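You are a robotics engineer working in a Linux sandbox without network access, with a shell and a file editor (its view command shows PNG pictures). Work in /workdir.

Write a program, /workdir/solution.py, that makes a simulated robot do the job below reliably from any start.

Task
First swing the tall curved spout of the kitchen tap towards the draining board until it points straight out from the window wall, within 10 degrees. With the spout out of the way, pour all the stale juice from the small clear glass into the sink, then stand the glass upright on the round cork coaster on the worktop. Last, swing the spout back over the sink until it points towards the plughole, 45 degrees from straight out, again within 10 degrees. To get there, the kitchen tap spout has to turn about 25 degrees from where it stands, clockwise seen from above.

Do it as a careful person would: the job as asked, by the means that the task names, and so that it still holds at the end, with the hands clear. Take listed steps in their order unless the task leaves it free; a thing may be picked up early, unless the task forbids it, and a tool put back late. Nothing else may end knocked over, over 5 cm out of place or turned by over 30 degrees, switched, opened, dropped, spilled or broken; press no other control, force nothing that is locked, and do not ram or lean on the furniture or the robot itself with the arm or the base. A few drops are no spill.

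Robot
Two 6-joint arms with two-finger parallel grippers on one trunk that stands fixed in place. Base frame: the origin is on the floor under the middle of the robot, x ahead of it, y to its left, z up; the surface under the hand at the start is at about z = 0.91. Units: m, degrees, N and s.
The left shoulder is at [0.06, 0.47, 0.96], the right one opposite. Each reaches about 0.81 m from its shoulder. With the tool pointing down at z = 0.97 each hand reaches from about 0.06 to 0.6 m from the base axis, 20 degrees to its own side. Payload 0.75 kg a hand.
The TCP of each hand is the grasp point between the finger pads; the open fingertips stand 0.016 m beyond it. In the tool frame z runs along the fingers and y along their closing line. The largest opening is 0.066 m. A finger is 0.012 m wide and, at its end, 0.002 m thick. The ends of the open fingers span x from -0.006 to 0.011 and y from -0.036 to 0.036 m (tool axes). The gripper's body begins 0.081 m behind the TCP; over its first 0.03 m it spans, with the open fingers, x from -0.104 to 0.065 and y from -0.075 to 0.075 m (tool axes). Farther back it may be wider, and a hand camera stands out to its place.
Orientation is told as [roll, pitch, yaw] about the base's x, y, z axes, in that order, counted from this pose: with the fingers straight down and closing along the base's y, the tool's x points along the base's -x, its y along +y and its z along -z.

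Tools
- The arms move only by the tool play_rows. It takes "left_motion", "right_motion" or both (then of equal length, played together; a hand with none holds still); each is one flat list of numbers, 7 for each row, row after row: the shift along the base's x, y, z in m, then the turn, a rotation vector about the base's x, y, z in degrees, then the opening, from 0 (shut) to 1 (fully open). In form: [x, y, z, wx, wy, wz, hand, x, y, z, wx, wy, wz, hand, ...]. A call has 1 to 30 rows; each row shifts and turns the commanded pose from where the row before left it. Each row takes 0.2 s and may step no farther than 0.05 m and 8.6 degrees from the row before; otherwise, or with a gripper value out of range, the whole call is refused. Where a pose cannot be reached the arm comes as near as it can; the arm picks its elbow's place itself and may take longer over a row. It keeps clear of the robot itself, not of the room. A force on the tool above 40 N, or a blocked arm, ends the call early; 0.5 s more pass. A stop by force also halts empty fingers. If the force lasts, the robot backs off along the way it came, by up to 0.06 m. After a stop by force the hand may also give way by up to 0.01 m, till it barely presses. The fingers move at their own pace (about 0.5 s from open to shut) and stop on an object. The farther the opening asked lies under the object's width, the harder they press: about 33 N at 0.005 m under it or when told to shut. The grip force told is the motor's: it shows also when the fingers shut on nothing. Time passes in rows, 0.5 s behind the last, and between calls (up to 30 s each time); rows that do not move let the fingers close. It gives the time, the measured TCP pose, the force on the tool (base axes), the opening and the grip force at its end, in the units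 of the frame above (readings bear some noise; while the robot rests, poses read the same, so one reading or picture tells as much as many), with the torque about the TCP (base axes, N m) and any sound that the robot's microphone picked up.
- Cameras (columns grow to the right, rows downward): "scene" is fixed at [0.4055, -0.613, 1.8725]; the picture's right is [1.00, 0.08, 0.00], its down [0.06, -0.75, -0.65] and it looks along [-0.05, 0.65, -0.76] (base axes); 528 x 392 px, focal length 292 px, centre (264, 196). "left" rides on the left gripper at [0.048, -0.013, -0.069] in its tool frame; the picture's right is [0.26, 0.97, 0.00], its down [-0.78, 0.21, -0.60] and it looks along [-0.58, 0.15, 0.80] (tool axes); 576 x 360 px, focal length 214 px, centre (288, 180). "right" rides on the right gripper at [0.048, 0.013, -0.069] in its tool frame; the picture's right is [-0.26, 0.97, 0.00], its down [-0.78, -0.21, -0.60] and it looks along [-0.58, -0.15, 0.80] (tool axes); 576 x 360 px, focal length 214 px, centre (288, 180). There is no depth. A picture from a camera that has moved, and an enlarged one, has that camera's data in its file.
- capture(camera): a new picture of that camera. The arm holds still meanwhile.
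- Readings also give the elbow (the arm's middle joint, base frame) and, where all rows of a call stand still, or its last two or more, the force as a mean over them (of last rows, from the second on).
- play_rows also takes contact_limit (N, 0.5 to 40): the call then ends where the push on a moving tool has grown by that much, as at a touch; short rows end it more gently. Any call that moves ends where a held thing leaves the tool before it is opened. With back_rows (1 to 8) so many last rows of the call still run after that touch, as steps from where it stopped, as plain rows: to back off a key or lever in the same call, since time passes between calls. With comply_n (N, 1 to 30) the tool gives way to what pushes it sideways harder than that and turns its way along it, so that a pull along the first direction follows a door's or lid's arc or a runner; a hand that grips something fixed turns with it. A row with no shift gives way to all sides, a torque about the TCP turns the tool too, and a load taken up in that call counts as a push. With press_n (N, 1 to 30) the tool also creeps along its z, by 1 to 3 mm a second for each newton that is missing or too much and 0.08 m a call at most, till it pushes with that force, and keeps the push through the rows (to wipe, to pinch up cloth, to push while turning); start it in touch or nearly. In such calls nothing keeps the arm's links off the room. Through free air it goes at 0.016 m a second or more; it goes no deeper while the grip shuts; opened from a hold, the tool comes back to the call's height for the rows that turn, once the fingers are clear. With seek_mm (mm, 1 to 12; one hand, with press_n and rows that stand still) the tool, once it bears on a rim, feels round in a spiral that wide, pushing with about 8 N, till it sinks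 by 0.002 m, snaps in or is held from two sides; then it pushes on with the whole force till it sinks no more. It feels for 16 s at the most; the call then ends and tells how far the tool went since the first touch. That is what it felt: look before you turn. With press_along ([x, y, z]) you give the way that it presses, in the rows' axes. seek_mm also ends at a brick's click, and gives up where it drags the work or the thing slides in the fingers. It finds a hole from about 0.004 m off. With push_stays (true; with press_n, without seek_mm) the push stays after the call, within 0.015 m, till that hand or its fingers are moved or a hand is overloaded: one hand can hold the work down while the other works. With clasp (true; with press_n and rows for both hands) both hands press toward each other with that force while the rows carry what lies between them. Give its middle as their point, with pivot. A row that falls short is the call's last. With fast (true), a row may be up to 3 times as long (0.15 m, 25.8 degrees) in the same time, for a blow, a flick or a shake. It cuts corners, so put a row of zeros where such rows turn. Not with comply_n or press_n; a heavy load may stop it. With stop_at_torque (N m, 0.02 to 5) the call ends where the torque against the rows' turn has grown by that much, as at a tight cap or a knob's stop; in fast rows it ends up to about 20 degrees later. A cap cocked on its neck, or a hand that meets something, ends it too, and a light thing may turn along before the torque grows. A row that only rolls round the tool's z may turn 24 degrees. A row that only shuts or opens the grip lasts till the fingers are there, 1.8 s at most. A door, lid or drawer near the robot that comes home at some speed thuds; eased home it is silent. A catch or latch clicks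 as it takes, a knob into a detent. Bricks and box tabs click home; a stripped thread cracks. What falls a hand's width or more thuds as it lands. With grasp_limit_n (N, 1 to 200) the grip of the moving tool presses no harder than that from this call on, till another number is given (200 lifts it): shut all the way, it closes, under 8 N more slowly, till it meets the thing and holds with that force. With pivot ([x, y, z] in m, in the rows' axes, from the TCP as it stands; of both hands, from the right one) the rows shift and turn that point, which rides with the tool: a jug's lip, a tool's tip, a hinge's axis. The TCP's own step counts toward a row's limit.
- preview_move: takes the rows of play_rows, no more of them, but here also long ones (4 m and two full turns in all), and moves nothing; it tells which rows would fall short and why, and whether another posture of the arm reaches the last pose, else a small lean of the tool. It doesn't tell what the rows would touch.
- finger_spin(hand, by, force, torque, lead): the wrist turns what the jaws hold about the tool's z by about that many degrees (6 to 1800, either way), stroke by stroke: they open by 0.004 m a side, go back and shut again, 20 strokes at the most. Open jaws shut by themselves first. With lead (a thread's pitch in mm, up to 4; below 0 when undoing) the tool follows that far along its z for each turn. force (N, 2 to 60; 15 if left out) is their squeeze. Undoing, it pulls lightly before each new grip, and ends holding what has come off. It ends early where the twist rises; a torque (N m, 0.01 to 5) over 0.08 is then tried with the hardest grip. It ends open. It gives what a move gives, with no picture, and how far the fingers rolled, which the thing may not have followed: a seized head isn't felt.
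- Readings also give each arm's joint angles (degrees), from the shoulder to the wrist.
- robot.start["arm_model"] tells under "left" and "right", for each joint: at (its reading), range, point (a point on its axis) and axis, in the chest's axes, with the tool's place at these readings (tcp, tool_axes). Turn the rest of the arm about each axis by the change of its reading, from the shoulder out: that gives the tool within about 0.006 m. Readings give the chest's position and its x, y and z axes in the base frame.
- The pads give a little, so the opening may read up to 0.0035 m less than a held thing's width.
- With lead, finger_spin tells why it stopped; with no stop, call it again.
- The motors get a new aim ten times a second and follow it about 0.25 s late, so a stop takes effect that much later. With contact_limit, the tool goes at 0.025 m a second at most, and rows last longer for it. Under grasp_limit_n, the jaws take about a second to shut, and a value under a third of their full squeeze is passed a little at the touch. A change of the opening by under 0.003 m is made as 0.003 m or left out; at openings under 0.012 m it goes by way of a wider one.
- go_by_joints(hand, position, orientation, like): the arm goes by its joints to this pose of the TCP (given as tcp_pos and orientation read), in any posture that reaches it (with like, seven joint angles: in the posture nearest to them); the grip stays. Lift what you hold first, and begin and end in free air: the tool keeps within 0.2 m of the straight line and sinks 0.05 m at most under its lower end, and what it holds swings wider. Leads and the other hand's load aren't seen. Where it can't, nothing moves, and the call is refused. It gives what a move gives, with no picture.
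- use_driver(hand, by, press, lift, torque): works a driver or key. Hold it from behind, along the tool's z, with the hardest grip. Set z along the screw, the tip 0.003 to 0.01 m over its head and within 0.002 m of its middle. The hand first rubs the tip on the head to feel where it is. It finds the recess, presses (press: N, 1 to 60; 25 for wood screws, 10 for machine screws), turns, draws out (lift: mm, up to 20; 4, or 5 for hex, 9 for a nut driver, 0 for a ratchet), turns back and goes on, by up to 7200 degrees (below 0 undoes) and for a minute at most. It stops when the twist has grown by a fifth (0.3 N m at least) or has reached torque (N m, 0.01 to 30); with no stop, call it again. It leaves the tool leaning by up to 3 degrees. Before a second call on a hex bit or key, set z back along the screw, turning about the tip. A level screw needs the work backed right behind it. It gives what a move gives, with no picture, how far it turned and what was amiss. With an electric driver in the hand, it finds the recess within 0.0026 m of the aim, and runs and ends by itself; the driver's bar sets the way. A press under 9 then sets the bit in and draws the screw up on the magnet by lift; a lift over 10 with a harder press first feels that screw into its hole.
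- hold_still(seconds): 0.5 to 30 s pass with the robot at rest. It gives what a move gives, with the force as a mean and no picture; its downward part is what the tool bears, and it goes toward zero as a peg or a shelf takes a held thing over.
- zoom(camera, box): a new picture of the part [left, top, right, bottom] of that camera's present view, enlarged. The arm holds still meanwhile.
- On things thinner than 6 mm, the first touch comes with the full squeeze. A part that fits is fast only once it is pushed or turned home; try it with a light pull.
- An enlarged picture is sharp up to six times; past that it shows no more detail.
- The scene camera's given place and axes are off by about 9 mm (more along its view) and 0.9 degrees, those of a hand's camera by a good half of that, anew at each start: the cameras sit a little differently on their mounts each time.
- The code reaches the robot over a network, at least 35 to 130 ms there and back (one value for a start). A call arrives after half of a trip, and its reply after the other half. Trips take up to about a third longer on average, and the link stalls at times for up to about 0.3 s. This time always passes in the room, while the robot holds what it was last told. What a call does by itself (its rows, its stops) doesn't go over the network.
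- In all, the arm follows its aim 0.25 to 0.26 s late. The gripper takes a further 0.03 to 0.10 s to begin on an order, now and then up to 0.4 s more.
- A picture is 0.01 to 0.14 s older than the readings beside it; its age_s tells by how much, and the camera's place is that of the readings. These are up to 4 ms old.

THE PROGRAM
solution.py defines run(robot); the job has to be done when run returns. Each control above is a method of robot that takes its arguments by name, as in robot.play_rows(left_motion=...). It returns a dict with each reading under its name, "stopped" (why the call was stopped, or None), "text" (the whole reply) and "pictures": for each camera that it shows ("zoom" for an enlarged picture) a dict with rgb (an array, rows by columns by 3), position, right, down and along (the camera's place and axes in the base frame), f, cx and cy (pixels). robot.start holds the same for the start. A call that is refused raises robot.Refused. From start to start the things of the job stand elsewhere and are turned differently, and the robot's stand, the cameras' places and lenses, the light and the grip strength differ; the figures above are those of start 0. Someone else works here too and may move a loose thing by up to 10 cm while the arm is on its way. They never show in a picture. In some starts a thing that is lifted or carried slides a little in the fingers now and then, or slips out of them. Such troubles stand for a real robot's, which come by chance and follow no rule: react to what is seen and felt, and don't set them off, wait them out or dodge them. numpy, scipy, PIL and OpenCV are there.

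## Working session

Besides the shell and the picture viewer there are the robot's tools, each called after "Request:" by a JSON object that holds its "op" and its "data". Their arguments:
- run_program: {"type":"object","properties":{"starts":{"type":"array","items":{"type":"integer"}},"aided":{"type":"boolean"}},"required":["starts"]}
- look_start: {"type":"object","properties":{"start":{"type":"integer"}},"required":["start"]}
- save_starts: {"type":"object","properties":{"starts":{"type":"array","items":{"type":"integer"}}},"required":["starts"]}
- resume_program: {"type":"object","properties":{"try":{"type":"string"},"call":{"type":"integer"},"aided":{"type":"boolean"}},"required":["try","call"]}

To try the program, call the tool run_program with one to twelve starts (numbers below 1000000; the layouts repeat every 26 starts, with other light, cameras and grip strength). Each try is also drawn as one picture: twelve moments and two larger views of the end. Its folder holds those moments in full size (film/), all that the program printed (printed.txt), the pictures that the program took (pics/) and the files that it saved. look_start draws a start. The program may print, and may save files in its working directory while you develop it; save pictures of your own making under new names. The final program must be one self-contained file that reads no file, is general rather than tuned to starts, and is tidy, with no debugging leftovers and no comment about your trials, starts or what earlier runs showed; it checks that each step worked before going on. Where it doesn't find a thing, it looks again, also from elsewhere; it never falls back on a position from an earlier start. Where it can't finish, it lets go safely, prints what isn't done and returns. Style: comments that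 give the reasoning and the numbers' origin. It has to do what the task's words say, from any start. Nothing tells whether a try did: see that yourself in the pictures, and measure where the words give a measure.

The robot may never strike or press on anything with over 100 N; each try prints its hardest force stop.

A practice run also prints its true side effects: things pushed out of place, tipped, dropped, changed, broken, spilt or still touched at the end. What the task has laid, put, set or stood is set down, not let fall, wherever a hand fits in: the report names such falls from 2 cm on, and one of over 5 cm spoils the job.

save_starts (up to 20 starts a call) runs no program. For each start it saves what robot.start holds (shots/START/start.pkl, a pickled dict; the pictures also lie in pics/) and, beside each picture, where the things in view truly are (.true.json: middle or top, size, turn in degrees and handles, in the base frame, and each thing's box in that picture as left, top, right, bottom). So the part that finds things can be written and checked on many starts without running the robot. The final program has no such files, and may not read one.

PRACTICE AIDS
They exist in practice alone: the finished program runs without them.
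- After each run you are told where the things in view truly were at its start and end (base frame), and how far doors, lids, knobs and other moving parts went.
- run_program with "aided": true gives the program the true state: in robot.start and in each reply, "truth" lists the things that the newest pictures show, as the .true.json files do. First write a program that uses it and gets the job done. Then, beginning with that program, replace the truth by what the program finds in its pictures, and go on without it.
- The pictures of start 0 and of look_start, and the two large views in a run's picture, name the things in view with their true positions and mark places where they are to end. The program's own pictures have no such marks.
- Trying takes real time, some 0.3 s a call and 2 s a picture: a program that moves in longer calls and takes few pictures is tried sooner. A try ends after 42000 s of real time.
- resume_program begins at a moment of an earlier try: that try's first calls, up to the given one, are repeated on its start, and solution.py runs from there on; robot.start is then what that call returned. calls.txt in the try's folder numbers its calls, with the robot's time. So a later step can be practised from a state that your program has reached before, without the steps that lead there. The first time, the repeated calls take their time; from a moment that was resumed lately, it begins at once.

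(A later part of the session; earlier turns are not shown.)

```bash
cd /workdir && wc -l dev/main.py && sed -n 1,330p dev/main.py
```

```text
934 dev/main.py
"""Pour a glass of juice into the sink, with the tap's spout swung aside meanwhile.

The left hand swings the spout; the right hand carries the glass. A thing is
found by laying its outline over a picture and moving that until it lies on the
picture's edges. The scene camera tells roughly where things are. As the hands
lie some degrees and millimetres off their readings, each hand makes its last
approach in steps, by its own camera. Units: m, degrees, N; base frame.
"""
import itertools

import cv2
import numpy as np
from scipy.spatial.transform import Rotation

UP = np.array([0.0, 0.0, 1.0])
WORKTOP = 0.91  # from the robot's description

# Shapes of the things, measured in pictures of them. Their places are searched for.
DECK = WORKTOP + 0.007  # top of the sink unit
BASIN = np.array([0.30, 0.43])  # the basin's opening: front to back, and across
DECK_FRONT, DECK_BACK, DECK_END = -0.195, 0.255, -0.262  # the unit's edges, from the basin's middle
WORKTOP_FRONT = -0.31  # the worktop's edge, from the basin's middle
RISER_FROM_BASIN = (0.212, 0.247)  # where the tap is mounted on the unit
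TAP_REACH = 0.212  # from the riser to the spout's hanging end
RISER_FOOT_Z, BEND_Z, TIP_Z = 1.01, 1.293, 1.18
PIPE_R, HEAD_R = 0.011, 0.012
COASTER_R, COASTER_TOP = 0.045, WORKTOP + 0.006
GLASS_H, RIM_R, FOOT_R = 0.075, 0.0295, 0.025
FLOOR_H, FLOOR_R, TAPER = 0.007, 0.0242, 0.06  # the inside of the glass
# A finger's outline near its tip as the hand camera sees it (tool axes, jaws open).
FINGER = np.array([[-0.0111, 0.036, -0.014], [0, 0.033, 0.016], [0.0096, 0.033, 0.016], [0.0152, 0.0493, -0.014]])

# The spout's angle from straight out, from the task. It allows 10 degrees; the angle is known to about 3.
SPOUT_FIRST, SPOUT_ASIDE, SPOUT_BACK, SPOUT_SLACK = 25.0, 0.0, 45.0, 6.0
SPOUT_LEAST = 3.0  # straight out is the swivel's end stop, so the hand aims no farther than this
SPOUT_GRIP_Z = 1.22  # the middle of the spout's straight end
SPOUT_TILT = 13  # fingers slightly down: the wrist then stays 20 degrees from its straight, singular posture

GLASS_GRIP_H = 0.04  # above the centre of weight, where the glass is 0.055 m wide
GLASS_TILT = 45  # fingers this far down keep the hand camera off the worktop and the hand away from the rim
CARRY_LEVEL = DECK + 0.03  # of the glass's foot: low, so that a slip does little harm
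NEAREST = 0.19  # the arm is nearly folded with a tilted hand this close to its shoulder
# The approach to the glass: way back from it, height over the grip, tilt, and how far the glass may seem
# to shift from one look to the next (the way covered times the hand's 6 degrees, and the fit's error).
APPROACH = ((0.095, 0.055, 52, 0.025), (0.08, 0.018, GLASS_TILT, 0.018),
            (0.045, 0.005, GLASS_TILT, 0.012), (0.022, 0.0, GLASS_TILT, 0.010))
MOVED = 0.14  # a thing may be moved by 0.1 m, and the scene camera is off by up to 0.04 m


class Trouble(Exception):
    """The job cannot be finished."""


class Slipped(Exception):
    """The glass has left the fingers."""


# ---------------------------------------------------------------- geometry

def heading(degrees):
    angle = np.radians(degrees)
    return np.stack([np.cos(angle), np.sin(angle), np.zeros_like(angle)], -1)


def bearing(vector):
    return np.degrees(np.arctan2(vector[..., 1], vector[..., 0]))


def unit(vector):
    return vector / (np.linalg.norm(vector, axis=-1, keepdims=True) + 1e-12)


def apart(a, b):
    """Distance seen from above."""
    return float(np.linalg.norm(a[:2] - b[:2]))


def at_level(xy, z):
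    xy = np.asarray(xy, float)
    return np.concatenate([xy, np.broadcast_to(z, xy.shape[:-1])[..., None]], -1)


def turned(vector):
    """The matrix of a rotation vector given in degrees."""
    return Rotation.from_rotvec(vector, degrees=True).as_matrix()


def tool_axes(azimuth, tilt):
    """Fingers toward this azimuth and this far below level, closing along a level line."""
    along = np.cos(np.radians(tilt)) * heading(azimuth) - np.sin(np.radians(tilt)) * UP
    across = heading(azimuth + 90)
    return np.column_stack([np.cross(across, along), across, along])


def line(a, b, count):
    """Points from a to b; like all curves here, for many poses at once."""
    return a[..., None, :] + (b - a)[..., None, :] * np.linspace(0, 1, count)[:, None]


def arc(middle, radius, start, end, count):
    return middle[:, None] + np.reshape(radius, (-1, 1, 1)) * heading(np.linspace(start, end, count, axis=-1))


# ---------------------------------------------------------------- pictures

class View:
    """A picture with its camera, which tells how well curves in the room lie on its edges."""

    def __init__(self, picture, shift=0.0):
        self.rgb = np.asarray(picture["rgb"], np.float32)
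        self.eye = np.array(picture["position"], float) + shift
        self.axes = np.array([picture["right"], picture["down"], picture["along"]], float)
        self.f = float(picture["f"])
        self.centre = np.array([picture["cx"], picture["cy"]], float)
        self.size = np.array(self.rgb.shape[1::-1])
        self._maps = {}

    def pixels(self, points):
        seen = (points - self.eye) @ self.axes.T
        return self.centre + self.f * seen[..., :2] / np.maximum(seen[..., 2:], 1e-3)

    def scale(self, point):
        """Pixels to the metre at this point."""
        return self.f / max((point - self.eye) @ self.axes[2], 0.02)

    def slide(self, point, normal, onto):
        """The point moved along its line of sight to the plane through `onto`."""
        ray = point - self.eye
        return self.eye + ray * ((onto - self.eye) @ normal) / (ray @ normal)

    def channel(self, name):
        """Colour measures that are ratios, so that they hold in bright and in dim light."""
        if name not in self._maps:
            r, g, b = cv2.split(cv2.GaussianBlur(self.rgb, (0, 0), 0.7))
            if name == "shade":
                image = np.log(self.rgb + 25)
            elif name == "dark":
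                image = -np.log(r + g + b + 60)
            elif name == "warm":  # wood, cork and juice against the grey sink
                image = np.clip((r - b) / (r + 15), 0, 0.4)
            elif name == "pale":  # the floor of the glass greys what lies under it
                image = -np.clip((r - b) / (r + 10), 0, 0.6)
            elif name == "cork":  # hue: cork is yellower than the wood, even in glare
                image = np.clip((g - b) / (np.maximum(r - b, 0.25 * r) + 10), 0.25, 0.75)
            else:  # "juice": it has next to no blue, and less green than the yellow cloth
                image = (np.minimum(r, g / 0.55) - b) / (r + 10) - 3 * np.maximum(g / (r + 10) - 0.76, 0)
                image = np.clip(image, 0.45, 1)
            self._maps[name] = image
        return self._maps[name]

    @staticmethod
    def _read(image, pixels):
        flat = np.clip(pixels.reshape(-1, 2) - 0.5, -9, 9999).astype(np.float32)
        padded = np.zeros((-(-len(flat) // 1024) * 1024, 2), np.float32)  # remap wants a block
        padded[:len(flat)] = flat
        values = cv2.remap(image, padded.reshape(-1, 1024, 2), None, cv2.INTER_LINEAR)
        return values.reshape(len(padded), -1)[:len(flat)].reshape(*pixels.shape[:-1], -1)

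    def values(self, name, points):
        return self._read(self.channel(name), self.pixels(points))[..., 0]

    def _steps(self, name, blur, curve):
        """The height of the picture's step across and along each piece of a curve."""
        if (name, blur) not in self._maps:
            soft = cv2.GaussianBlur(self.channel(name), (0, 0), blur)
            gain = np.sqrt(2 * np.pi) * np.hypot(blur, 0.7) / 8  # a sharp step reads its height at any blur
            self._maps[name, blur] = [cv2.Sobel(soft, cv2.CV_32F, dx, 1 - dx) * gain for dx in (1, 0)]
        pixels = self.pixels(curve)
        middle = (pixels[..., 1:, :] + pixels[..., :-1, :]) / 2
        way = unit(np.diff(pixels, axis=-2)).astype(np.float32)
        gx, gy = (self._read(slope, middle) for slope in self._maps[name, blur])
        inside = ((middle > 4) & (middle < self.size - 4)).all(-1)[..., None]
        return inside * (gx * way[..., 1:] - gy * way[..., :1]), gx * way[..., :1] + gy * way[..., 1:]

    def edge(self, blur, curve, half=0.12):
        """0 to 1 for each piece: an edge of any colour runs along it. A step of `half` gives 0.5."""
        across, along = (np.sqrt((step ** 2).mean(-1)) for step in self._steps("shade", blur, curve))
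        clear = np.maximum(across - 1.5 * along, 0)
        return clear / (clear + half)

    def roughness(self, curve):
        """For each piece: how much the picture changes along it."""
        return np.abs(self._steps("shade", 1.0, curve)[1]).mean(-1)

    def border(self, name, blur, curve, half):
        """As edge, but this colour measure has to be higher on the curve's left."""
        across, along = self._steps(name, blur, curve)
        clear = np.maximum(across[..., 0] - np.abs(along[..., 0]), 0)
        return clear / (clear + half)


def climb(score, pose, step):
    """Go uphill from a pose in halving steps. A number whose step is zero stays."""
    moves = np.array(list(itertools.product(*[(0, -1, 1) if s else (0,) for s in step])))
    moves = moves[np.abs(moves).sum(1) <= 3] * step
    for scale in (1, 0.5, 0.25):
        for _ in range(12):
            scores = score(pose + scale * moves)
            best = int(np.argmax(scores))
            pose = pose + scale * moves[best]
            if best == 0:
                break
    return pose, float(scores[best])


def search(score, blurs, centre, reach, step, tries=4):
    """The best fits as (pose, score), best first: a grid on the blurred picture, then climbs on sharper ones."""
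    step = np.array(step, float)
    ticks = [c + s * np.arange(-round(r / s), round(r / s) + 1) if r else [c] for c, r, s in zip(centre, reach, step)]
    poses = np.stack(np.meshgrid(*ticks, indexing="ij"), -1).reshape(-1, len(ticks))
    scores = np.concatenate([score(part, blurs[0]) for part in np.array_split(poses, len(poses) // 3000 + 1)])
    fits = []
    while len(fits) < tries and np.isfinite(scores).any():
        pose = poses[np.argmax(scores)]
        scores[(np.abs(poses - pose) <= 2.5 * step).all(1)] = -np.inf
        for blur in blurs:
            pose, value = climb(lambda p: score(p, blur), pose, step / 2 * blur / blurs[0])
        fits.append((pose, value))
    return sorted(fits, key=lambda fit: -fit[1])


# ---------------------------------------------------------------- the things' outlines
# A pose is x, y, z, then a lean about x and about y (which also takes up a hand
# camera's error of angle), then the juice's level.

def lean_of(poses):
    return turned(at_level(poses[..., 3:5], 0.0))


def placed(shape, poses, eye):
    """The curves of a shape, which is drawn upright at the origin, at each pose."""
    lean = lean_of(poses)
    curves = shape(np.einsum("nji,nj->ni", lean, eye - poses[:, :3]), poses[:, 5])
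    return [poses[:, None, :3] + curve @ lean.transpose(0, 2, 1) for curve in curves]


def lean_cost(poses):
    """Keeps a fit upright unless the picture says otherwise."""
    return 0.0003 * (poses[:, 3:5] ** 2).sum(1)


def tap_score(view, poses, blur):
    """Here a pose is the riser's place and the spout's bearing. A pipe has an edge on both
    sides, unlike a window frame, and is smooth lengthwise, unlike the gap between two pipes."""
    riser, back = poses[:, :3], heading(poses[:, 3])

    def point(out, z):
        return riser - out * back + (z - SPOUT_GRIP_Z) * UP

    turn = np.linspace(0, np.pi, 21)[:, None]
    bend = point(TAP_REACH / 2, BEND_Z)[:, None] + TAP_REACH / 2 * (np.sin(turn) * UP + np.cos(turn) * back[:, None])
    pipes = ((line(point(0, RISER_FOOT_Z), point(0, BEND_Z), 17), PIPE_R), (bend, PIPE_R),
             (line(point(TAP_REACH, BEND_Z), point(TAP_REACH, TIP_Z), 15), HEAD_R))
    pieces = []
    for axis, radius in pipes:
        side = radius * unit(np.cross(np.gradient(axis, axis=1), axis - view.eye))
        left, right = (view.edge(blur, axis + s * side) + 0.02 for s in (1, -1))
        rough = (view.roughness(axis + 0.4 * side) + view.roughness(axis - 0.4 * side)) / 2
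        pieces.append(np.sqrt(left * right) * 0.2 / (0.2 + rough))
    return np.hstack(pieces).mean(1)


def head_shape(eye, _):
    """The spout's straight end: its sides, its tip, and lines that run up its face from the tip."""
    tip, side = (TIP_Z - SPOUT_GRIP_Z) * UP, HEAD_R * heading(bearing(eye) + 90)
    sides = [line(tip + s * side, tip + s * side + (BEND_Z - TIP_Z - 0.01) * UP, 17) for s in (1, -1)]
    face = [line(tip + s * side + 0.003 * UP, tip + s * side + 0.05 * UP, 13) for s in (-0.7, -0.25, 0.25, 0.7)]
    return [*sides, line(tip - side, tip + side, 7), *face]


def head_score(view, poses, blur):
    """From close by, highlights make edges inside a pipe too. Only the head is smooth lengthwise up to a cut end."""
    left, right, tip, *face = placed(head_shape, poses, view.eye)
    left, right, tip = (view.edge(blur, curve) + 0.02 for curve in (left, right, tip))
    smooth = 0.04 / (0.04 + np.hstack([view.roughness(curve) for curve in face]).mean(1))
    return smooth * np.sqrt(np.sqrt(left * right).mean(1) * tip.mean(1)) - lean_cost(poses)


def cone_outline(eye, low, low_r, high, high_r):
    """The near arc of a cone's foot, its two sides, and the near and far arcs of its top."""
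    foot, top = (np.broadcast_to(np.multiply.outer(z, UP), eye.shape) for z in (low, high))
    radius_at_eye = low_r + (high_r - low_r) * (eye[:, 2] - low) / (high - low)
    half = np.degrees(np.arccos(np.clip(radius_at_eye / (np.hypot(eye[:, 0], eye[:, 1]) + 1e-9), -0.99, 0.99)))
    first, last = bearing(eye) - half, bearing(eye) + half
    bottom, near = arc(foot, low_r, first, last, 15), arc(top, high_r, last, first, 15)
    sides = line(bottom[:, -1], near[:, 0], 9), line(near[:, -1], bottom[:, 0], 9)
    return [bottom, *sides, near, arc(top, high_r, last, first + 360, 15)]


def juice_shape(eye, level):
    level = np.clip(level, 0.015, GLASS_H - 0.005)
    return cone_outline(eye, FLOOR_H, FLOOR_R, level, FLOOR_R + TAPER * (level - FLOOR_H))


def juice_score(view, poses, blur):
    """The orange ends at the surface's near arc where the window glares in it, else at its far arc."""
    curves = placed(juice_shape, poses, view.eye)
    bottom, right, left, near, far = (view.border("juice", blur, curve, 0.15).mean(1) for curve in curves)
    return (bottom + right + left + np.maximum(0.8 * near, 0.5 * far)) / 3.8 - lean_cost(poses)


def empty_shape(eye, _):
    origin = np.zeros_like(eye)
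    sides = cone_outline(eye, 0.0, FOOT_R, GLASS_H, RIM_R)[1:3]
    return [arc(origin + FLOOR_H * UP, FLOOR_R, 0, 360, 31), arc(origin + GLASS_H * UP, RIM_R, 0, 360, 31), *sides]


def empty_score(view, poses, blur):
    """The empty glass shows by its pale floor, and faintly by its rim and sides."""
    floor, *walls = placed(empty_shape, poses, view.eye)
    rim, right, left = (view.edge(blur, curve, 0.06).mean(1) for curve in walls)
    return (2 * view.border("pale", blur, floor, 0.06).mean(1) + rim + (right + left) / 2) / 4 - lean_cost(poses)


def coaster_shape(eye, _):
    return [arc(np.zeros_like(eye), COASTER_R * share, 0, 360, 41) for share in (1, 0.85)]


def coaster_score(view, poses, blur):
    """A round border that has cork's colour inside it."""
    ring, inner = placed(coaster_shape, poses, view.eye)
    hue, warm = view.values("cork", inner[:, 1:]), view.values("warm", inner[:, 1:])
    cork = (hue > 0.35) & (hue < 0.72) & (warm > 0.25) & (view.values("juice", inner[:, 1:]) < 0.75)
    return (cork * (2 * view.border("cork", blur, ring, 0.04) + view.edge(blur, ring))).mean(1) / 3 - lean_cost(poses)


class Thing:
    """A loose thing: its score, the level that it stands at and by how much
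    that may be off, and the least score that counts as seen."""
```

```bash
cd /workdir && sed -n 330,640p dev/main.py
```

```text
    def __init__(self, name, score, level, doubt, least):
        self.name, self.score, self.level, self.doubt, self.least = name, score, level, doubt, least

    def fits(self, view, middle, reach, rise=0.0, tries=4):
        """Fits within `reach` of a place. With `rise`, the height is free by that much, and so is the lean."""
        def score(poses, blur):
            # An outline tells little of distance, but an error of angle leaves the camera's height as it is.
            height = ((view.eye - poses[:, :3]) * lean_of(poses)[..., 2]).sum(1)
            return self.score(view, poses, blur) - 0.025 * ((height - view.eye[2] + self.level) / self.doubt) ** 2

        scale = view.scale(middle)
        blur = float(np.clip(0.003 * scale, 1.5, 5))
        step = max(1.4 * blur / scale, 0.002, np.max(reach) / 60)
        free = float(rise > 0)
        return search(score, (blur, blur / 2 + 0.15, min(blur / 4 + 0.5, 1.2)),
                      (*middle, 0, 0, 0.04), (*np.broadcast_to(reach, 2), rise, 0, 0, 0),
                      (step, step, free * step, free * 4, free * 4, 0.012 * (self.score is juice_score)), tries)

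    def find(self, view, middle, reach, rise=0.0):
        pose, value = self.fits(view, middle, reach, rise)[0]
        return pose if value >= self.least else None


# The least scores lie between what a thing in view gives and what bare worktop gives.
FULL_GLASS = Thing("glass of juice", juice_score, WORKTOP, 0.012, 0.27)
EMPTY_GLASS = Thing("empty glass", empty_score, WORKTOP + 0.003, 0.012, 0.29)  # it may be on the coaster
COASTER = Thing("coaster", coaster_score, COASTER_TOP, 0.005, 0.25)


def find_sink(view):
    """The basin's middle and the direction toward the wall, from the dark unit's outline on the wood."""
    def score(poses, blur):
        middle, ahead, left = at_level(poses[:, :2], DECK), heading(poses[:, 2]), heading(poses[:, 2] + 90)

        def point(x, y):
            return middle + x * ahead + y * left

        corner = point(DECK_FRONT, DECK_END)
        outline = line(point(DECK_BACK, DECK_END), corner, 25), line(corner, point(DECK_FRONT, 0.5), 31)
        (x, y), rounded = BASIN / 2, 0.025
        rim = [line(point(s * x, rounded - y), point(s * x, y - rounded), 15) for s in (1, -1)]
        rim += [line(point(rounded - x, s * y), point(x - rounded, s * y), 11) for s in (1, -1)]
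        end, front = (view.border("warm", blur, curve, 0.08).mean(1) for curve in outline)
        return (2 * np.sqrt(end * front) + np.hstack([view.edge(blur, curve) for curve in rim]).mean(1)) / 3

    pose, value = search(score, (2.5, 1.2), (0.55, 0, 0), (0.2, 0.4, 15), (0.015, 0.015, 3), 5)[0]  # all within reach
    return (at_level(pose[:2], DECK), pose[2]) if value > 0.38 else None


def find_tap(view, riser, reach):
    """The riser's place, within `reach` of the one given, and the spout's bearing."""
    free = float(reach > 0)
    pose, value = search(lambda poses, blur: tap_score(view, poses, blur), (2.2, 1.5, 0.9), (*riser, 30),
                         (reach, reach, 0, 45), (0.006 * free, 0.006 * free, 0.008 * free, 1 + free), 16)[0]
    return (pose[:3], pose[3]) if value > 0.26 else None


def sight_spout(view, grip, reach):
    """The place to grip as the hand camera sees it, taken to lie as far ahead as `grip`."""
    pose, value = search(lambda poses, blur: head_score(view, poses, blur), (2.5, 1.5, 1.0), (*grip, 0, 0, 0),
                         (0, reach, 0.026, 6, 0, 0), (0, 0.002, 0.002, 3, 0, 0), 6)[0]
    return at_level(pose[:2], SPOUT_GRIP_Z) if value > 0.28 else None


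def crossing(eyes, points):
    """Where two lines of sight cross, seen from above."""
    ways = [(point - eye)[:2] for eye, point in zip(eyes, points)]
    shares = np.linalg.lstsq(np.column_stack([ways[0], -ways[1]]), (eyes[1] - eyes[0])[:2], rcond=None)[0]
    return at_level(eyes[0][:2] + shares[0] * ways[0], points[0][2])


def camera_shift(view, position, axes):
    """How far a hand camera sits from its given place (tool axes), by where it sees the open fingers."""
    corners = [(FINGER * (1, side, 1))[::-side] for side in (1, -1)]
    outline = np.array([line(a, b, 9) for finger in corners for a, b in zip(finger, finger[1:])])

    def score(shifts, blur):
        return view.border("dark", blur, position + (outline - shifts[:, None, None]) @ axes.T, 0.5).mean((1, 2))

    shift, value = search(score, (3, 1.5, 0.9), (0, 0, 0), (0.016, 0.016, 0.02), (0.002, 0.002, 0.004), 3)[0]
    return shift if value > 0.4 else None


# ---------------------------------------------------------------- the arms

class Arm:
    def __init__(self, robot, side):
        self.robot, self.side, self.reading = robot, side, robot.start
        self.rest = self.position, self.axes
        self.shoulder = np.add(robot.start["chest position"], robot.start["arm_model"][side]["point"][1])
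        self.jaws = 1.0
        self.carrying = False
        self.hang = self.width = None  # how far a held glass reaches under the TCP, and the opening then
        self.shift = None  # of the camera, once the fingers have shown against something light

    @property
    def position(self):
        return np.array(self.reading[self.side + "_tcp_pos"], float)

    @property
    def axes(self):
        angles = self.reading[self.side + "_orientation"]
        return Rotation.from_euler("xyz", angles, degrees=True).as_matrix() @ np.diag([-1.0, 1.0, -1.0])

    @property
    def tilt(self):
        """How far below level the fingers point."""
        along = self.axes[:, 2]
        return float(np.degrees(np.arctan2(-along[2], along @ self.outward(self.position))))

    @property
    def opening(self):
        return self.reading[self.side + "_opening"]

    def view(self, picture):
        if self.shift is None and self.jaws == 1:
            self.shift = camera_shift(View(picture), self.position, self.axes)
        return View(picture, 0.0 if self.shift is None else self.axes @ self.shift)

    def look(self):
        return self.view(self.robot.capture(camera=self.side)["pictures"][self.side])

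    def play(self, rows, **options):
        """Plays rows of shift and turn; tells whether all of them ran."""
        motion = [float(number) for row in rows for number in (*row, self.jaws)]
        self.reading = self.robot.play_rows(**{self.side + "_motion": motion}, **options)
        if self.carrying and self.opening < 0.04:  # well under the width of the glass's foot
            self.carrying = False
            raise Slipped
        if self.carrying and self.opening > self.width + 0.0004:
            # The glass widens upward: sliding down by 0.02 m, it pushes the jaws about 0.001 m apart.
            self.holds(self.hang + 20 * (self.opening - self.width))
        return not self.reading["stopped"]

    def holds(self, hang):
        self.carrying, self.hang, self.width = True, float(np.clip(hang, GLASS_GRIP_H, GLASS_H)), self.opening

    def grip(self, jaws, **options):
        self.jaws = jaws
        self.play(np.zeros((3, 6)), **options)

    def follow(self, poses, step=0.03, turn=6.0):
        """Runs through the poses, from where the hand is read to be; tells whether it was left to finish."""
        rows, (position, axes) = [], (self.position, self.axes)
        for next_position, next_axes in poses:
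            shift = next_position - position
            spin = Rotation.from_matrix(next_axes @ axes.T).as_rotvec(degrees=True)
            count = int(max(np.linalg.norm(shift) / step, np.linalg.norm(spin) / turn)) + 1
            rows += [np.r_[shift, spin] / count] * count
            position, axes = next_position, next_axes
        return all(self.play(rows[first:first + 30]) for first in range(0, len(rows), 30))

    def go(self, position, axes, via=(), within=0.004, step=0.03, tries=4):
        """Friction leaves the hand short of its command, so what is missing is added until it is there."""
        stops = 0
        for _ in range(tries):
            stops += not self.follow([*via, (position, axes)], step)
            if stops > 1:
                raise Trouble(f"the {self.side} arm is held up ({self.reading['stopped']})")
            via, miss = (), np.linalg.norm(self.position - position)
            if miss < within:
                break
        if miss > 0.03:
            raise Trouble(f"the {self.side} hand cannot get to {np.round(position, 2)}")

    def outward(self, point):
        return unit((point - self.shoulder) * (1, 1, 0))

    def glide(self, position, tilt, **options):
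        """Goes there with the fingers pointing away from the shoulder all the way. The arm then stays
        in one upright plane, where the wrist may straighten without having to flip."""
        count = int(np.linalg.norm(position - self.position) / 0.06) + 1
        way = zip(np.linspace(self.position, position, count + 1)[1:], np.linspace(self.tilt, tilt, count + 1)[1:])
        *via, last = [(point, tool_axes(bearing(self.outward(point)), down)) for point, down in way]
        self.go(*last, via=via, **options)

    def carry(self, place, tilt=GLASS_TILT):
        """Carries the glass slowly, so that it does not slop. The height is put right every
        0.06 m: the glass may slide, and the arm sags by 0.02 m more stretched out than folded."""
        legs = int(apart(place, self.position) / 0.06) + 1
        for point in np.linspace(self.position[:2], place[:2], legs + 1)[1:-1]:
            self.glide(at_level(point, CARRY_LEVEL + self.hang), self.tilt, step=0.012, tries=1)
        self.glide(at_level(place[:2], CARRY_LEVEL + self.hang), tilt, within=0.008, step=0.012)

    def short_of(self, point, back):
        """The place that lies this far from a point toward the shoulder, as far as the arm folds."""
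        return point - self.outward(point) * min(back, max(apart(point, self.shoulder) - NEAREST, 0.03))

    def withdraw(self):
        """Out from round the glass, back along the fingers since the glass widens upward; then up over it."""
        self.glide(self.short_of(self.position, 0.05) + 0.05 * UP, self.tilt, within=0.02, step=0.012)
        self.glide(at_level(self.position[:2], max(self.position[2], WORKTOP + 0.14)), 60, within=0.02)

    def park(self):
        self.go(*self.rest, within=0.03)


# ---------------------------------------------------------------- the job

class Job:
    def __init__(self, robot):
        self.robot = robot
        self.left, self.right = Arm(robot, "left"), Arm(robot, "right")
        self.scene = View(robot.start["pictures"]["scene"])
        self.right.view(robot.start["pictures"]["right"])
        self.to_do = ["swing the spout aside", "pour the juice into the sink",
                      "stand the glass on the coaster", "swing the spout back"]
        self.basin = self.wall = self.riser = self.coaster = self.taken_at = None
        self.spout, self.glass = SPOUT_FIRST, FULL_GLASS

    def do(self):
        self.locate_sink()
        self.coaster = self.locate(COASTER)
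        self.swing_spout(SPOUT_ASIDE)
        self.to_do.pop(0)
        self.deal_with_glass()
        self.to_do.pop(0)
        self.swing_spout(SPOUT_BACK)
        self.to_do.pop(0)

    # Looking

    def scene_view(self):
        return View(self.robot.capture(camera="scene")["pictures"]["scene"])

    def enlarged(self, camera, view, point, half_height):
        """A closer picture of the surroundings of a point, kept inside the camera's view."""
        half = np.clip(half_height * view.scale(point) / view.size[1], 0.05, 0.5) * view.size
        middle = np.clip(view.pixels(point), half, view.size - half)
        box = [int(edge) for edge in (*(middle - half), *(middle + half))]
        picture = self.robot.zoom(camera=camera, box=box)["pictures"]["zoom"]
        return View(picture) if camera == "scene" else self.right.view(picture)

    def lookouts(self):
        """Yields at once, then at each of a few places over the worktop: from each the right hand's
        camera sees another part of it, and the arm hides another part. A held glass is kept low."""
        yield
        for azimuth in (45, 10, -25):
            if self.right.carrying:
                self.right.carry(self.right.shoulder + 0.26 / np.cos(np.radians(azimuth)) * heading(azimuth))
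            else:
                self.right.glide(at_level((self.right.shoulder + 0.24 * heading(azimuth))[:2], WORKTOP + 0.2), 72, within=0.02)
            yield

    def locate_sink(self):
        for _ in self.lookouts():
            sink = find_sink(self.scene_view())
            if sink:
                self.basin, self.wall = sink
                return
        raise Trouble("the sink is not to be seen")

    def from_basin(self, ahead, left):
        return self.basin + ahead * heading(self.wall) + left * heading(self.wall + 90)

    def locate(self, thing):
        """Searches all the worktop that the right hand reaches; a closer picture has to confirm the find."""
        middle = at_level(self.right.shoulder[:2] + (0.42, 0.15), thing.level)
        for _ in self.lookouts():
            for camera in ("scene", "right"):
                view = self.scene_view() if camera == "scene" else self.right.look()
                tried = []
                for guess, value in thing.fits(view, middle, (0.25, 0.45), tries=6):
                    if value < 0.6 * thing.least or any(apart(guess, other) < 0.03 for other in tried):
                        continue
                    tried.append(guess)
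                    close = self.enlarged(camera, view, guess[:3], 0.1)
                    pose, value = thing.fits(close, guess[:3], 0.02, rise=0.01)[0]
                    if value > max(thing.least, 0.3):
                        return close.slide(pose[:3], UP, middle)
        raise Trouble(f"the {thing.name} is not to be seen standing on the worktop")

    # The tap

    def see_spout(self):
        """The place to grip; also checks the spout's angle. The riser's place is fitted only
        once: seen along the spout's plane, the pipes overlap and it is no longer plain."""
        expected = at_level(self.from_basin(*RISER_FROM_BASIN)[:2], SPOUT_GRIP_Z)
        middle = expected - TAP_REACH * 0.4 * heading(self.wall + 25) - 0.03 * UP
        position, axes = self.left.rest
        for aside in (None, (-0.06, 0.12, -0.05), (-0.06, -0.2, -0.05)):  # the left arm may be in the way
            if aside:
                self.left.go(position + aside, axes, within=0.03)
            view = self.enlarged("scene", self.scene, middle, 0.29)
            tap = find_tap(view, expected, 0.04) if self.riser is None else find_tap(view, self.riser, 0.0)
            if tap:
                self.riser, toward = tap
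                # The picture may be 7 degrees off, so it overrules the hand's travel only well beyond that.
                surprise = toward - self.wall - self.spout
                self.spout += surprise * (1 if abs(surprise) > 11 else 0.35)
                return at_level((self.riser - TAP_REACH * heading(toward))[:2], SPOUT_GRIP_Z)
        raise Trouble("the tap's spout is not to be seen")

    def swing_spout(self, goal):
        grip = self.see_spout()
        for attempt in range(4):
            if abs(self.spout - goal) <= SPOUT_SLACK:
                return
            if self.grip_spout(self.range_spout(grip), attempt):
                self.turn_spout(max(goal, SPOUT_LEAST))
            self.leave_spout()
            grip = self.see_spout()
        if abs(self.spout - goal) > SPOUT_SLACK + 2:
            raise Trouble(f"the spout stays at {self.spout:.0f} degrees")

    def range_spout(self, grip):
        """The place to grip, from two looks of the hand camera. Highlights blur
        the pipe's width, so a single picture tells its bearing but not its distance."""
        eyes, points = [], []
        for side in (0.045, -0.045):
```

```bash
cd /workdir && sed -n 640,960p dev/main.py
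```

```text
        for side in (0.045, -0.045):
            self.left.go(grip - 0.13 * heading(self.wall) + side * heading(self.wall + 90),
                         tool_axes(self.wall, SPOUT_TILT), within=0.015)
            view = self.left.look()
            eyes.append(view.eye)
            points.append(sight_spout(view, grip, 0.07))
        if any(point is None for point in points):
            return grip
        seen = crossing(eyes, points)
        # The crossing is good to about 0.008 m, the scene camera's place to about 0.014 m.
        return 0.75 * seen + 0.25 * grip if apart(seen, grip) < 0.07 else grip

    def grip_spout(self, grip, attempt):
        """Takes the spout's end between the fingers; tells whether it is there."""
        ahead, axes = heading(self.wall), tool_axes(self.wall, SPOUT_TILT)
        self.left.go(grip - 0.07 * ahead, axes, within=0.008)
        seen = sight_spout(self.left.look(), grip, 0.05)
        grip = grip if seen is None else seen
        # The jaws hold the pipe from 0.01 m beyond the TCP to 0.04 m behind it.
        for depth in (0.005, 0.03):
            self.left.go(grip + (depth + 0.005 * attempt) * ahead, axes, step=0.012, tries=2)
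            # The pipe has to turn between the pads, so the grip is hard only if a light one did not do.
            self.left.grip(0, grasp_limit_n=200 if attempt else 20)
            if self.holds_spout():
                return True
            self.left.grip(1)
        return False

    def holds_spout(self):
        return 0.008 < self.left.opening < 0.032  # the pipe reads thinner the deeper it lies in the jaws

    def turn_spout(self, goal):
        """Leads the gripped end along its circle round the riser."""
        angles = np.linspace(max(self.spout, 0), goal, int(abs(goal - self.spout) / 4) + 2)
        riser, axes = self.left.position + TAP_REACH * heading(self.wall + angles[0]), tool_axes(self.wall, SPOUT_TILT)
        way = riser - TAP_REACH * heading(self.wall + angles[1:])
        if self.left.follow([(point, axes) for point in way], step=0.008):
            # The hand trails. That is made up once and along the circle only, so as not to strain the tap.
            along = heading(self.wall + goal + 90)
            self.left.play([np.r_[along * np.clip((way[-1] - self.left.position) @ along, -0.016, 0.016) / 2, 0, 0, 0]] * 2)
        if self.holds_spout():
            self.spout = bearing(riser - self.left.position) - self.wall

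    def leave_spout(self):
        self.left.grip(1)
        self.left.go(self.left.position - 0.12 * heading(self.wall), self.left.axes, within=0.03, step=0.02)
        self.left.park()

    # The glass

    def deal_with_glass(self):
        place = None
        for _ in range(6):
            try:
                self.take_glass(place)
                if self.glass is FULL_GLASS:
                    self.pour()
                    self.glass = EMPTY_GLASS
                    self.to_do.pop(0)
                place = self.stand_glass()
                if apart(place, self.coaster) < COASTER_R and self.glass_is_on_coaster():
                    return
            except Slipped:
                print("The glass slipped; looking for it.")
                place = self.right.position
                # The shut fingers may be in the glass's mouth, so they rise before they open.
                self.right.go(place + 0.07 * UP, self.right.axes, within=0.02, step=0.012)
                self.right.grip(1)
        raise Trouble("the glass does not stay where it should")

    def take_glass(self, place):
        """Takes the glass; it is looked for first at the place given, if any."""
        for _ in range(5):
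            place = self.survey_glass(self.locate(self.glass) if place is None else at_level(place[:2], WORKTOP))
            if place is not None and self.close_in(place) and self.lift():
                return
        raise Trouble(f"the {self.glass.name} cannot be taken")

    def survey_glass(self, foot):
        """Finds the glass from a place that clears it wherever it may have been moved to."""
        for _ in range(3):
            self.right.glide(self.right.short_of(foot, 0.115) + (GLASS_GRIP_H + 0.1) * UP, 64, within=0.01)
            pose, value = self.glass.fits(self.right.look(), foot, MOVED, rise=0.02)[0]
            if value < 1.25 * self.glass.least:  # in so wide a search, wood grain scores higher too
                return None
            shift, foot = apart(pose, foot), at_level(pose[:2], np.clip(pose[2], WORKTOP - 0.01, WORKTOP + 0.02))
            if shift < 0.04:
                return foot
        return None

    def close_in(self, foot):
        """Brings the open fingers round the glass, with 0.005 m to spare on each side; backs out if it is gone."""
        grip = foot + GLASS_GRIP_H * UP
        for back, up, tilt, slack in APPROACH:
            self.right.glide(self.right.short_of(grip, back) + up * UP, tilt, within=0.001 + back / 20, step=0.015)
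            pose = self.glass.find(self.right.look(), grip - GLASS_GRIP_H * UP, slack, rise=slack)
            seen = None if pose is None else pose[:3] + GLASS_GRIP_H * lean_of(pose)[:, 2]
            if seen is None or np.linalg.norm(seen - grip) > 1.5 * slack:
                self.right.withdraw()
                return False
            grip = seen
        self.right.glide(grip, GLASS_TILT, within=0.002, step=0.008)
        return True

    def lift(self):
        self.right.grip(0, grasp_limit_n=200)
        if not 0.046 < self.right.opening < 0.062:
            self.right.grip(1)
            self.right.withdraw()
            return False
        self.taken_at = self.right.position
        self.right.holds(GLASS_GRIP_H)
        self.right.carry(self.taken_at)
        return True

    def pouring_pose(self, lip, tip):
        """The hand's pose with the glass tipped by this angle about the lowest point of its rim.

        The glass tips to the right and a little forward, which is mostly a roll of the wrist. Most of the
        hand's sideways swing is turned back, to keep the elbow bent and the wrist off its singular posture."""
        azimuth = bearing(self.right.outward(lip))
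        upright, turn = tool_axes(azimuth, GLASS_TILT), turned(tip * heading(azimuth + 18))
        turn = turned(0.6 * (azimuth - bearing(turn @ upright[:, 2])) * UP) @ turn
        to_lip = RIM_R * heading(azimuth + 18 - 90) + (GLASS_H - GLASS_GRIP_H) * UP
        rise = 0.03 * max(tip - 75, 0) / 45  # the hand's body swings down toward the sink's rim
        return lip + rise * UP - turn @ to_lip, turn @ upright

    def pour(self):
        # Over the part of the basin next to the right arm: 0.09 m and more inside its rim, and no farther
        # from the shoulder than 0.655 m, beyond which the joints' friction reads as a large force.
        lip = self.from_basin(-0.06, -0.09)
        lip -= self.right.outward(lip) * np.clip(apart(lip, self.right.shoulder) - 0.655, 0, 0.03)
        self.right.carry(self.pouring_pose(lip, 0)[0])
        lip[2] = CARRY_LEVEL + self.right.hang + GLASS_H - GLASS_GRIP_H
        for most in (120, 130):
            self.tip(lip, 0, most, 3.5)
            self.right.play(np.zeros((12, 6)))  # lets the last drops fall over the basin
            self.tip(lip, most, 0, 6)
            if not self.juice_is_left():
                return
        raise Trouble("juice stays in the glass")

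    def tip(self, lip, first, last, turn):
        """Tips the glass from one angle to another. After a stop it goes on from the nearest pose of the way."""
        way = [self.pouring_pose(lip, angle) for angle in np.linspace(first, last, abs(last - first) // 5 + 1)[1:]]
        for _ in range(3):
            if self.right.follow(way, turn=turn):
                return
            way = way[int(np.argmax([np.trace(axes.T @ self.right.axes) for _, axes in way])):]
        raise Trouble(f"the right arm is held up ({self.right.reading['stopped']})")

    def held_glass(self, view):
        """The pose of the held, emptied glass, and whether it shows plainly. The pads keep it centred,
        but it may have slid or swung between them. It is taken to have done so as little as possible."""
        position, across = self.right.position, self.right.axes[:, 1]
        ahead = np.cross(across, UP)

        def pose_of(slides):
            grip = position + slides[:, :1] * ahead + slides[:, 1:2] * UP
            poses = np.column_stack([grip, slides[:, 2:] * across[:2], np.zeros(len(slides))])
            poses[:, :3] -= GLASS_GRIP_H * lean_of(poses)[..., 2]
            return poses

        def score(slides, blur):
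            # From this close the floor and the sides are plain; the rim is lost among the window's edges.
            curves = placed(empty_shape, pose_of(slides), view.eye)
            floor, rim, right, left = (view.edge(blur, curve, 0.06).mean(1) for curve in curves)
            pale = view.border("pale", blur, curves[0], 0.06).mean(1)
            return (2 * floor + pale + rim + right + left) / 6 - 0.06 * ((slides / (0.025, 0.025, 30)) ** 2).sum(1)

        best, value = search(score, (4, 2, 1.2), (-0.006, -0.01, 0), (0.024, 0.028, 35), (0.002, 0.002, 5), 6)[0]
        if value < 0.36:  # what the background alone gives
            return pose_of(np.array([[0, GLASS_GRIP_H - self.right.hang, 0]]))[0], False
        glass = pose_of(best[None])[0]
        self.right.holds(position[2] - glass[2])
        return glass, True

    def juice_is_left(self):
        """Whether the floor of the upright glass is covered; single drops are not."""
        view = self.right.look()
        floor = self.held_glass(view)[0][None, :3] + (FLOOR_H + 0.001) * UP
        points = np.hstack([arc(floor, FLOOR_R * share, 0, 360, 25) for share in (0.3, 0.6, 0.9)])
        return (view.values("juice", points) > 0.75).mean() > 0.25

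    def beside_coaster(self, aside, back):
        """Where to hold the glass for a look at the coaster: to one side of it, since
        the glass blurs what is straight ahead, and short of it, but well on the worktop."""
        swing = np.arcsin(np.clip(aside / apart(self.coaster, self.right.shoulder), -0.5, 0.5))
        outward = heading(bearing(self.coaster - self.right.shoulder) + np.degrees(swing))
        place = self.right.short_of(self.coaster + aside * np.cross(UP, outward), back)
        overhang = (self.from_basin(WORKTOP_FRONT + 0.03, 0) - place) @ heading(self.wall)
        return place + outward * np.clip(overhang / (outward @ heading(self.wall)), 0, back - 0.02)

    def sight_coaster(self):
        """Looks until the coaster shows close by where the look before put it, which leaves little way to go blind."""
        near = (0.07, 0.05)  # on the left: the camera is turned to the right, and has the whole coaster in view
        offset, farther = near, itertools.cycle([(0.1, 0.09), (-0.08, 0.11)])
        for _ in range(8):
            self.right.carry(self.beside_coaster(*offset))
            view = self.right.look()
            pose = COASTER.find(view, self.coaster, MOVED, rise=0.015)
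            if pose is None:
                self.coaster, offset = self.locate(COASTER), next(farther)
                continue
            shift, self.coaster = apart(pose, self.coaster), at_level(pose[:2], COASTER_TOP)
            if offset == near and shift < 0.018:
                return view
            offset = near
        raise Trouble("the coaster does not show beside the glass")

    def stand_glass(self):
        """Stands the glass on the coaster, and tells where it is. If it has slid out of the camera's
        sight, it is stood on bare worktop instead, well away from the edge, to be taken anew."""
        glass, plain = self.held_glass(self.sight_coaster())
        spot = self.coaster
        if not plain and self.right.hang > GLASS_GRIP_H + 0.01:
            along = (self.coaster - self.basin) @ heading(self.wall + 90)
            spot = at_level(self.from_basin(WORKTOP_FRONT + 0.16, along - 0.15)[:2], WORKTOP)
        self.set_down(spot, glass)
        return spot

    def set_down(self, spot, glass):
        """Sets the glass, now at this pose, upright on a spot, lets go and backs away."""
        axes = self.right.axes
        swung = glass[3:5] @ axes[:2, 1]  # about the line between the pads
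        tilt = GLASS_TILT - float(np.clip(swung, -20, 6)) * (abs(swung) > 6)
        to_foot = (glass[:3] - self.right.position) @ axes
        down = spot - tool_axes(bearing(self.right.outward(spot)), tilt) @ to_foot
        self.right.carry(down, tilt)
        self.lower(down)
        self.right.carrying = False
        self.right.grip(1)
        self.right.withdraw()

    def lower(self, down):
        """Lowers until the glass stands. Friction hides so light a touch in the force, but the hand
        stops following its command. Friction stops it too, for up to 0.02 m of command, while it
        turns round; so a short lag counts only within 0.012 m of the expected height."""
        lag = 0.0
        for _ in range(24):
            before = self.right.position
            if not self.right.play([np.r_[(down - before)[:2] / 2 * (lag < 0.003), -0.002, 0, 0, 0]] * 2):
                return  # after a stop by force the hand gives way by itself
            height = self.right.position[2]
            sunk = before[2] - height
            lag = 0.0 if sunk > 0.003 else lag + 0.004 - sunk
            if lag > (0.0055 if height < down[2] + 0.012 else 0.022):
                break
        self.right.play([(0, 0, lag / 2 + 0.003, 0, 0, 0)] * 2)  # or the hand would drop as it opens

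    def glass_is_on_coaster(self):
        """Whether the glass stands upright with all of its foot on the coaster, seen with the hand clear."""
        self.right.park()
        for _ in self.lookouts():
            for camera in ("scene", "right"):
                view = self.scene if camera == "scene" else self.right.look()
                close = self.enlarged(camera, view, self.coaster + 0.03 * UP, 0.12)
                rise = 0.0 if camera == "scene" else 0.02
                coaster = COASTER.find(close, self.coaster, 0.07, rise)
                glass = None if coaster is None else EMPTY_GLASS.find(close, coaster[:3], 0.06)
                if glass is not None:
                    self.right.park()
                    return apart(glass, coaster) < COASTER_R - FOOT_R - 0.003
        return False

    def let_go(self):
        """Leaves the spout, puts a held glass back where it was taken from, and clears the hands."""
        if self.left.jaws == 0:
            self.leave_spout()
        try:
            if self.right.carrying:
                self.right.carry(self.right.position)
                self.right.carry(self.taken_at)
                self.lower(self.taken_at)
        except Slipped:
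            print("The glass slipped.")
        self.right.carrying = False
        self.right.grip(1)
        if self.right.position[2] < WORKTOP + 0.12:
            self.right.withdraw()
        self.right.park()
        self.left.park()


def run(robot):
    job = Job(robot)
    try:
        job.do()
        print("Done: the juice is poured out, the glass is on the coaster and the spout is back over the sink.")
    except (Trouble, robot.Refused) as reason:
        print(f"Stopped: {reason}. Not done: {'; '.join(job.to_do)}.")
        try:
            job.let_go()
        except (Trouble, robot.Refused) as hindrance:
            print(f"The hands could not be cleared: {hindrance}.")
```

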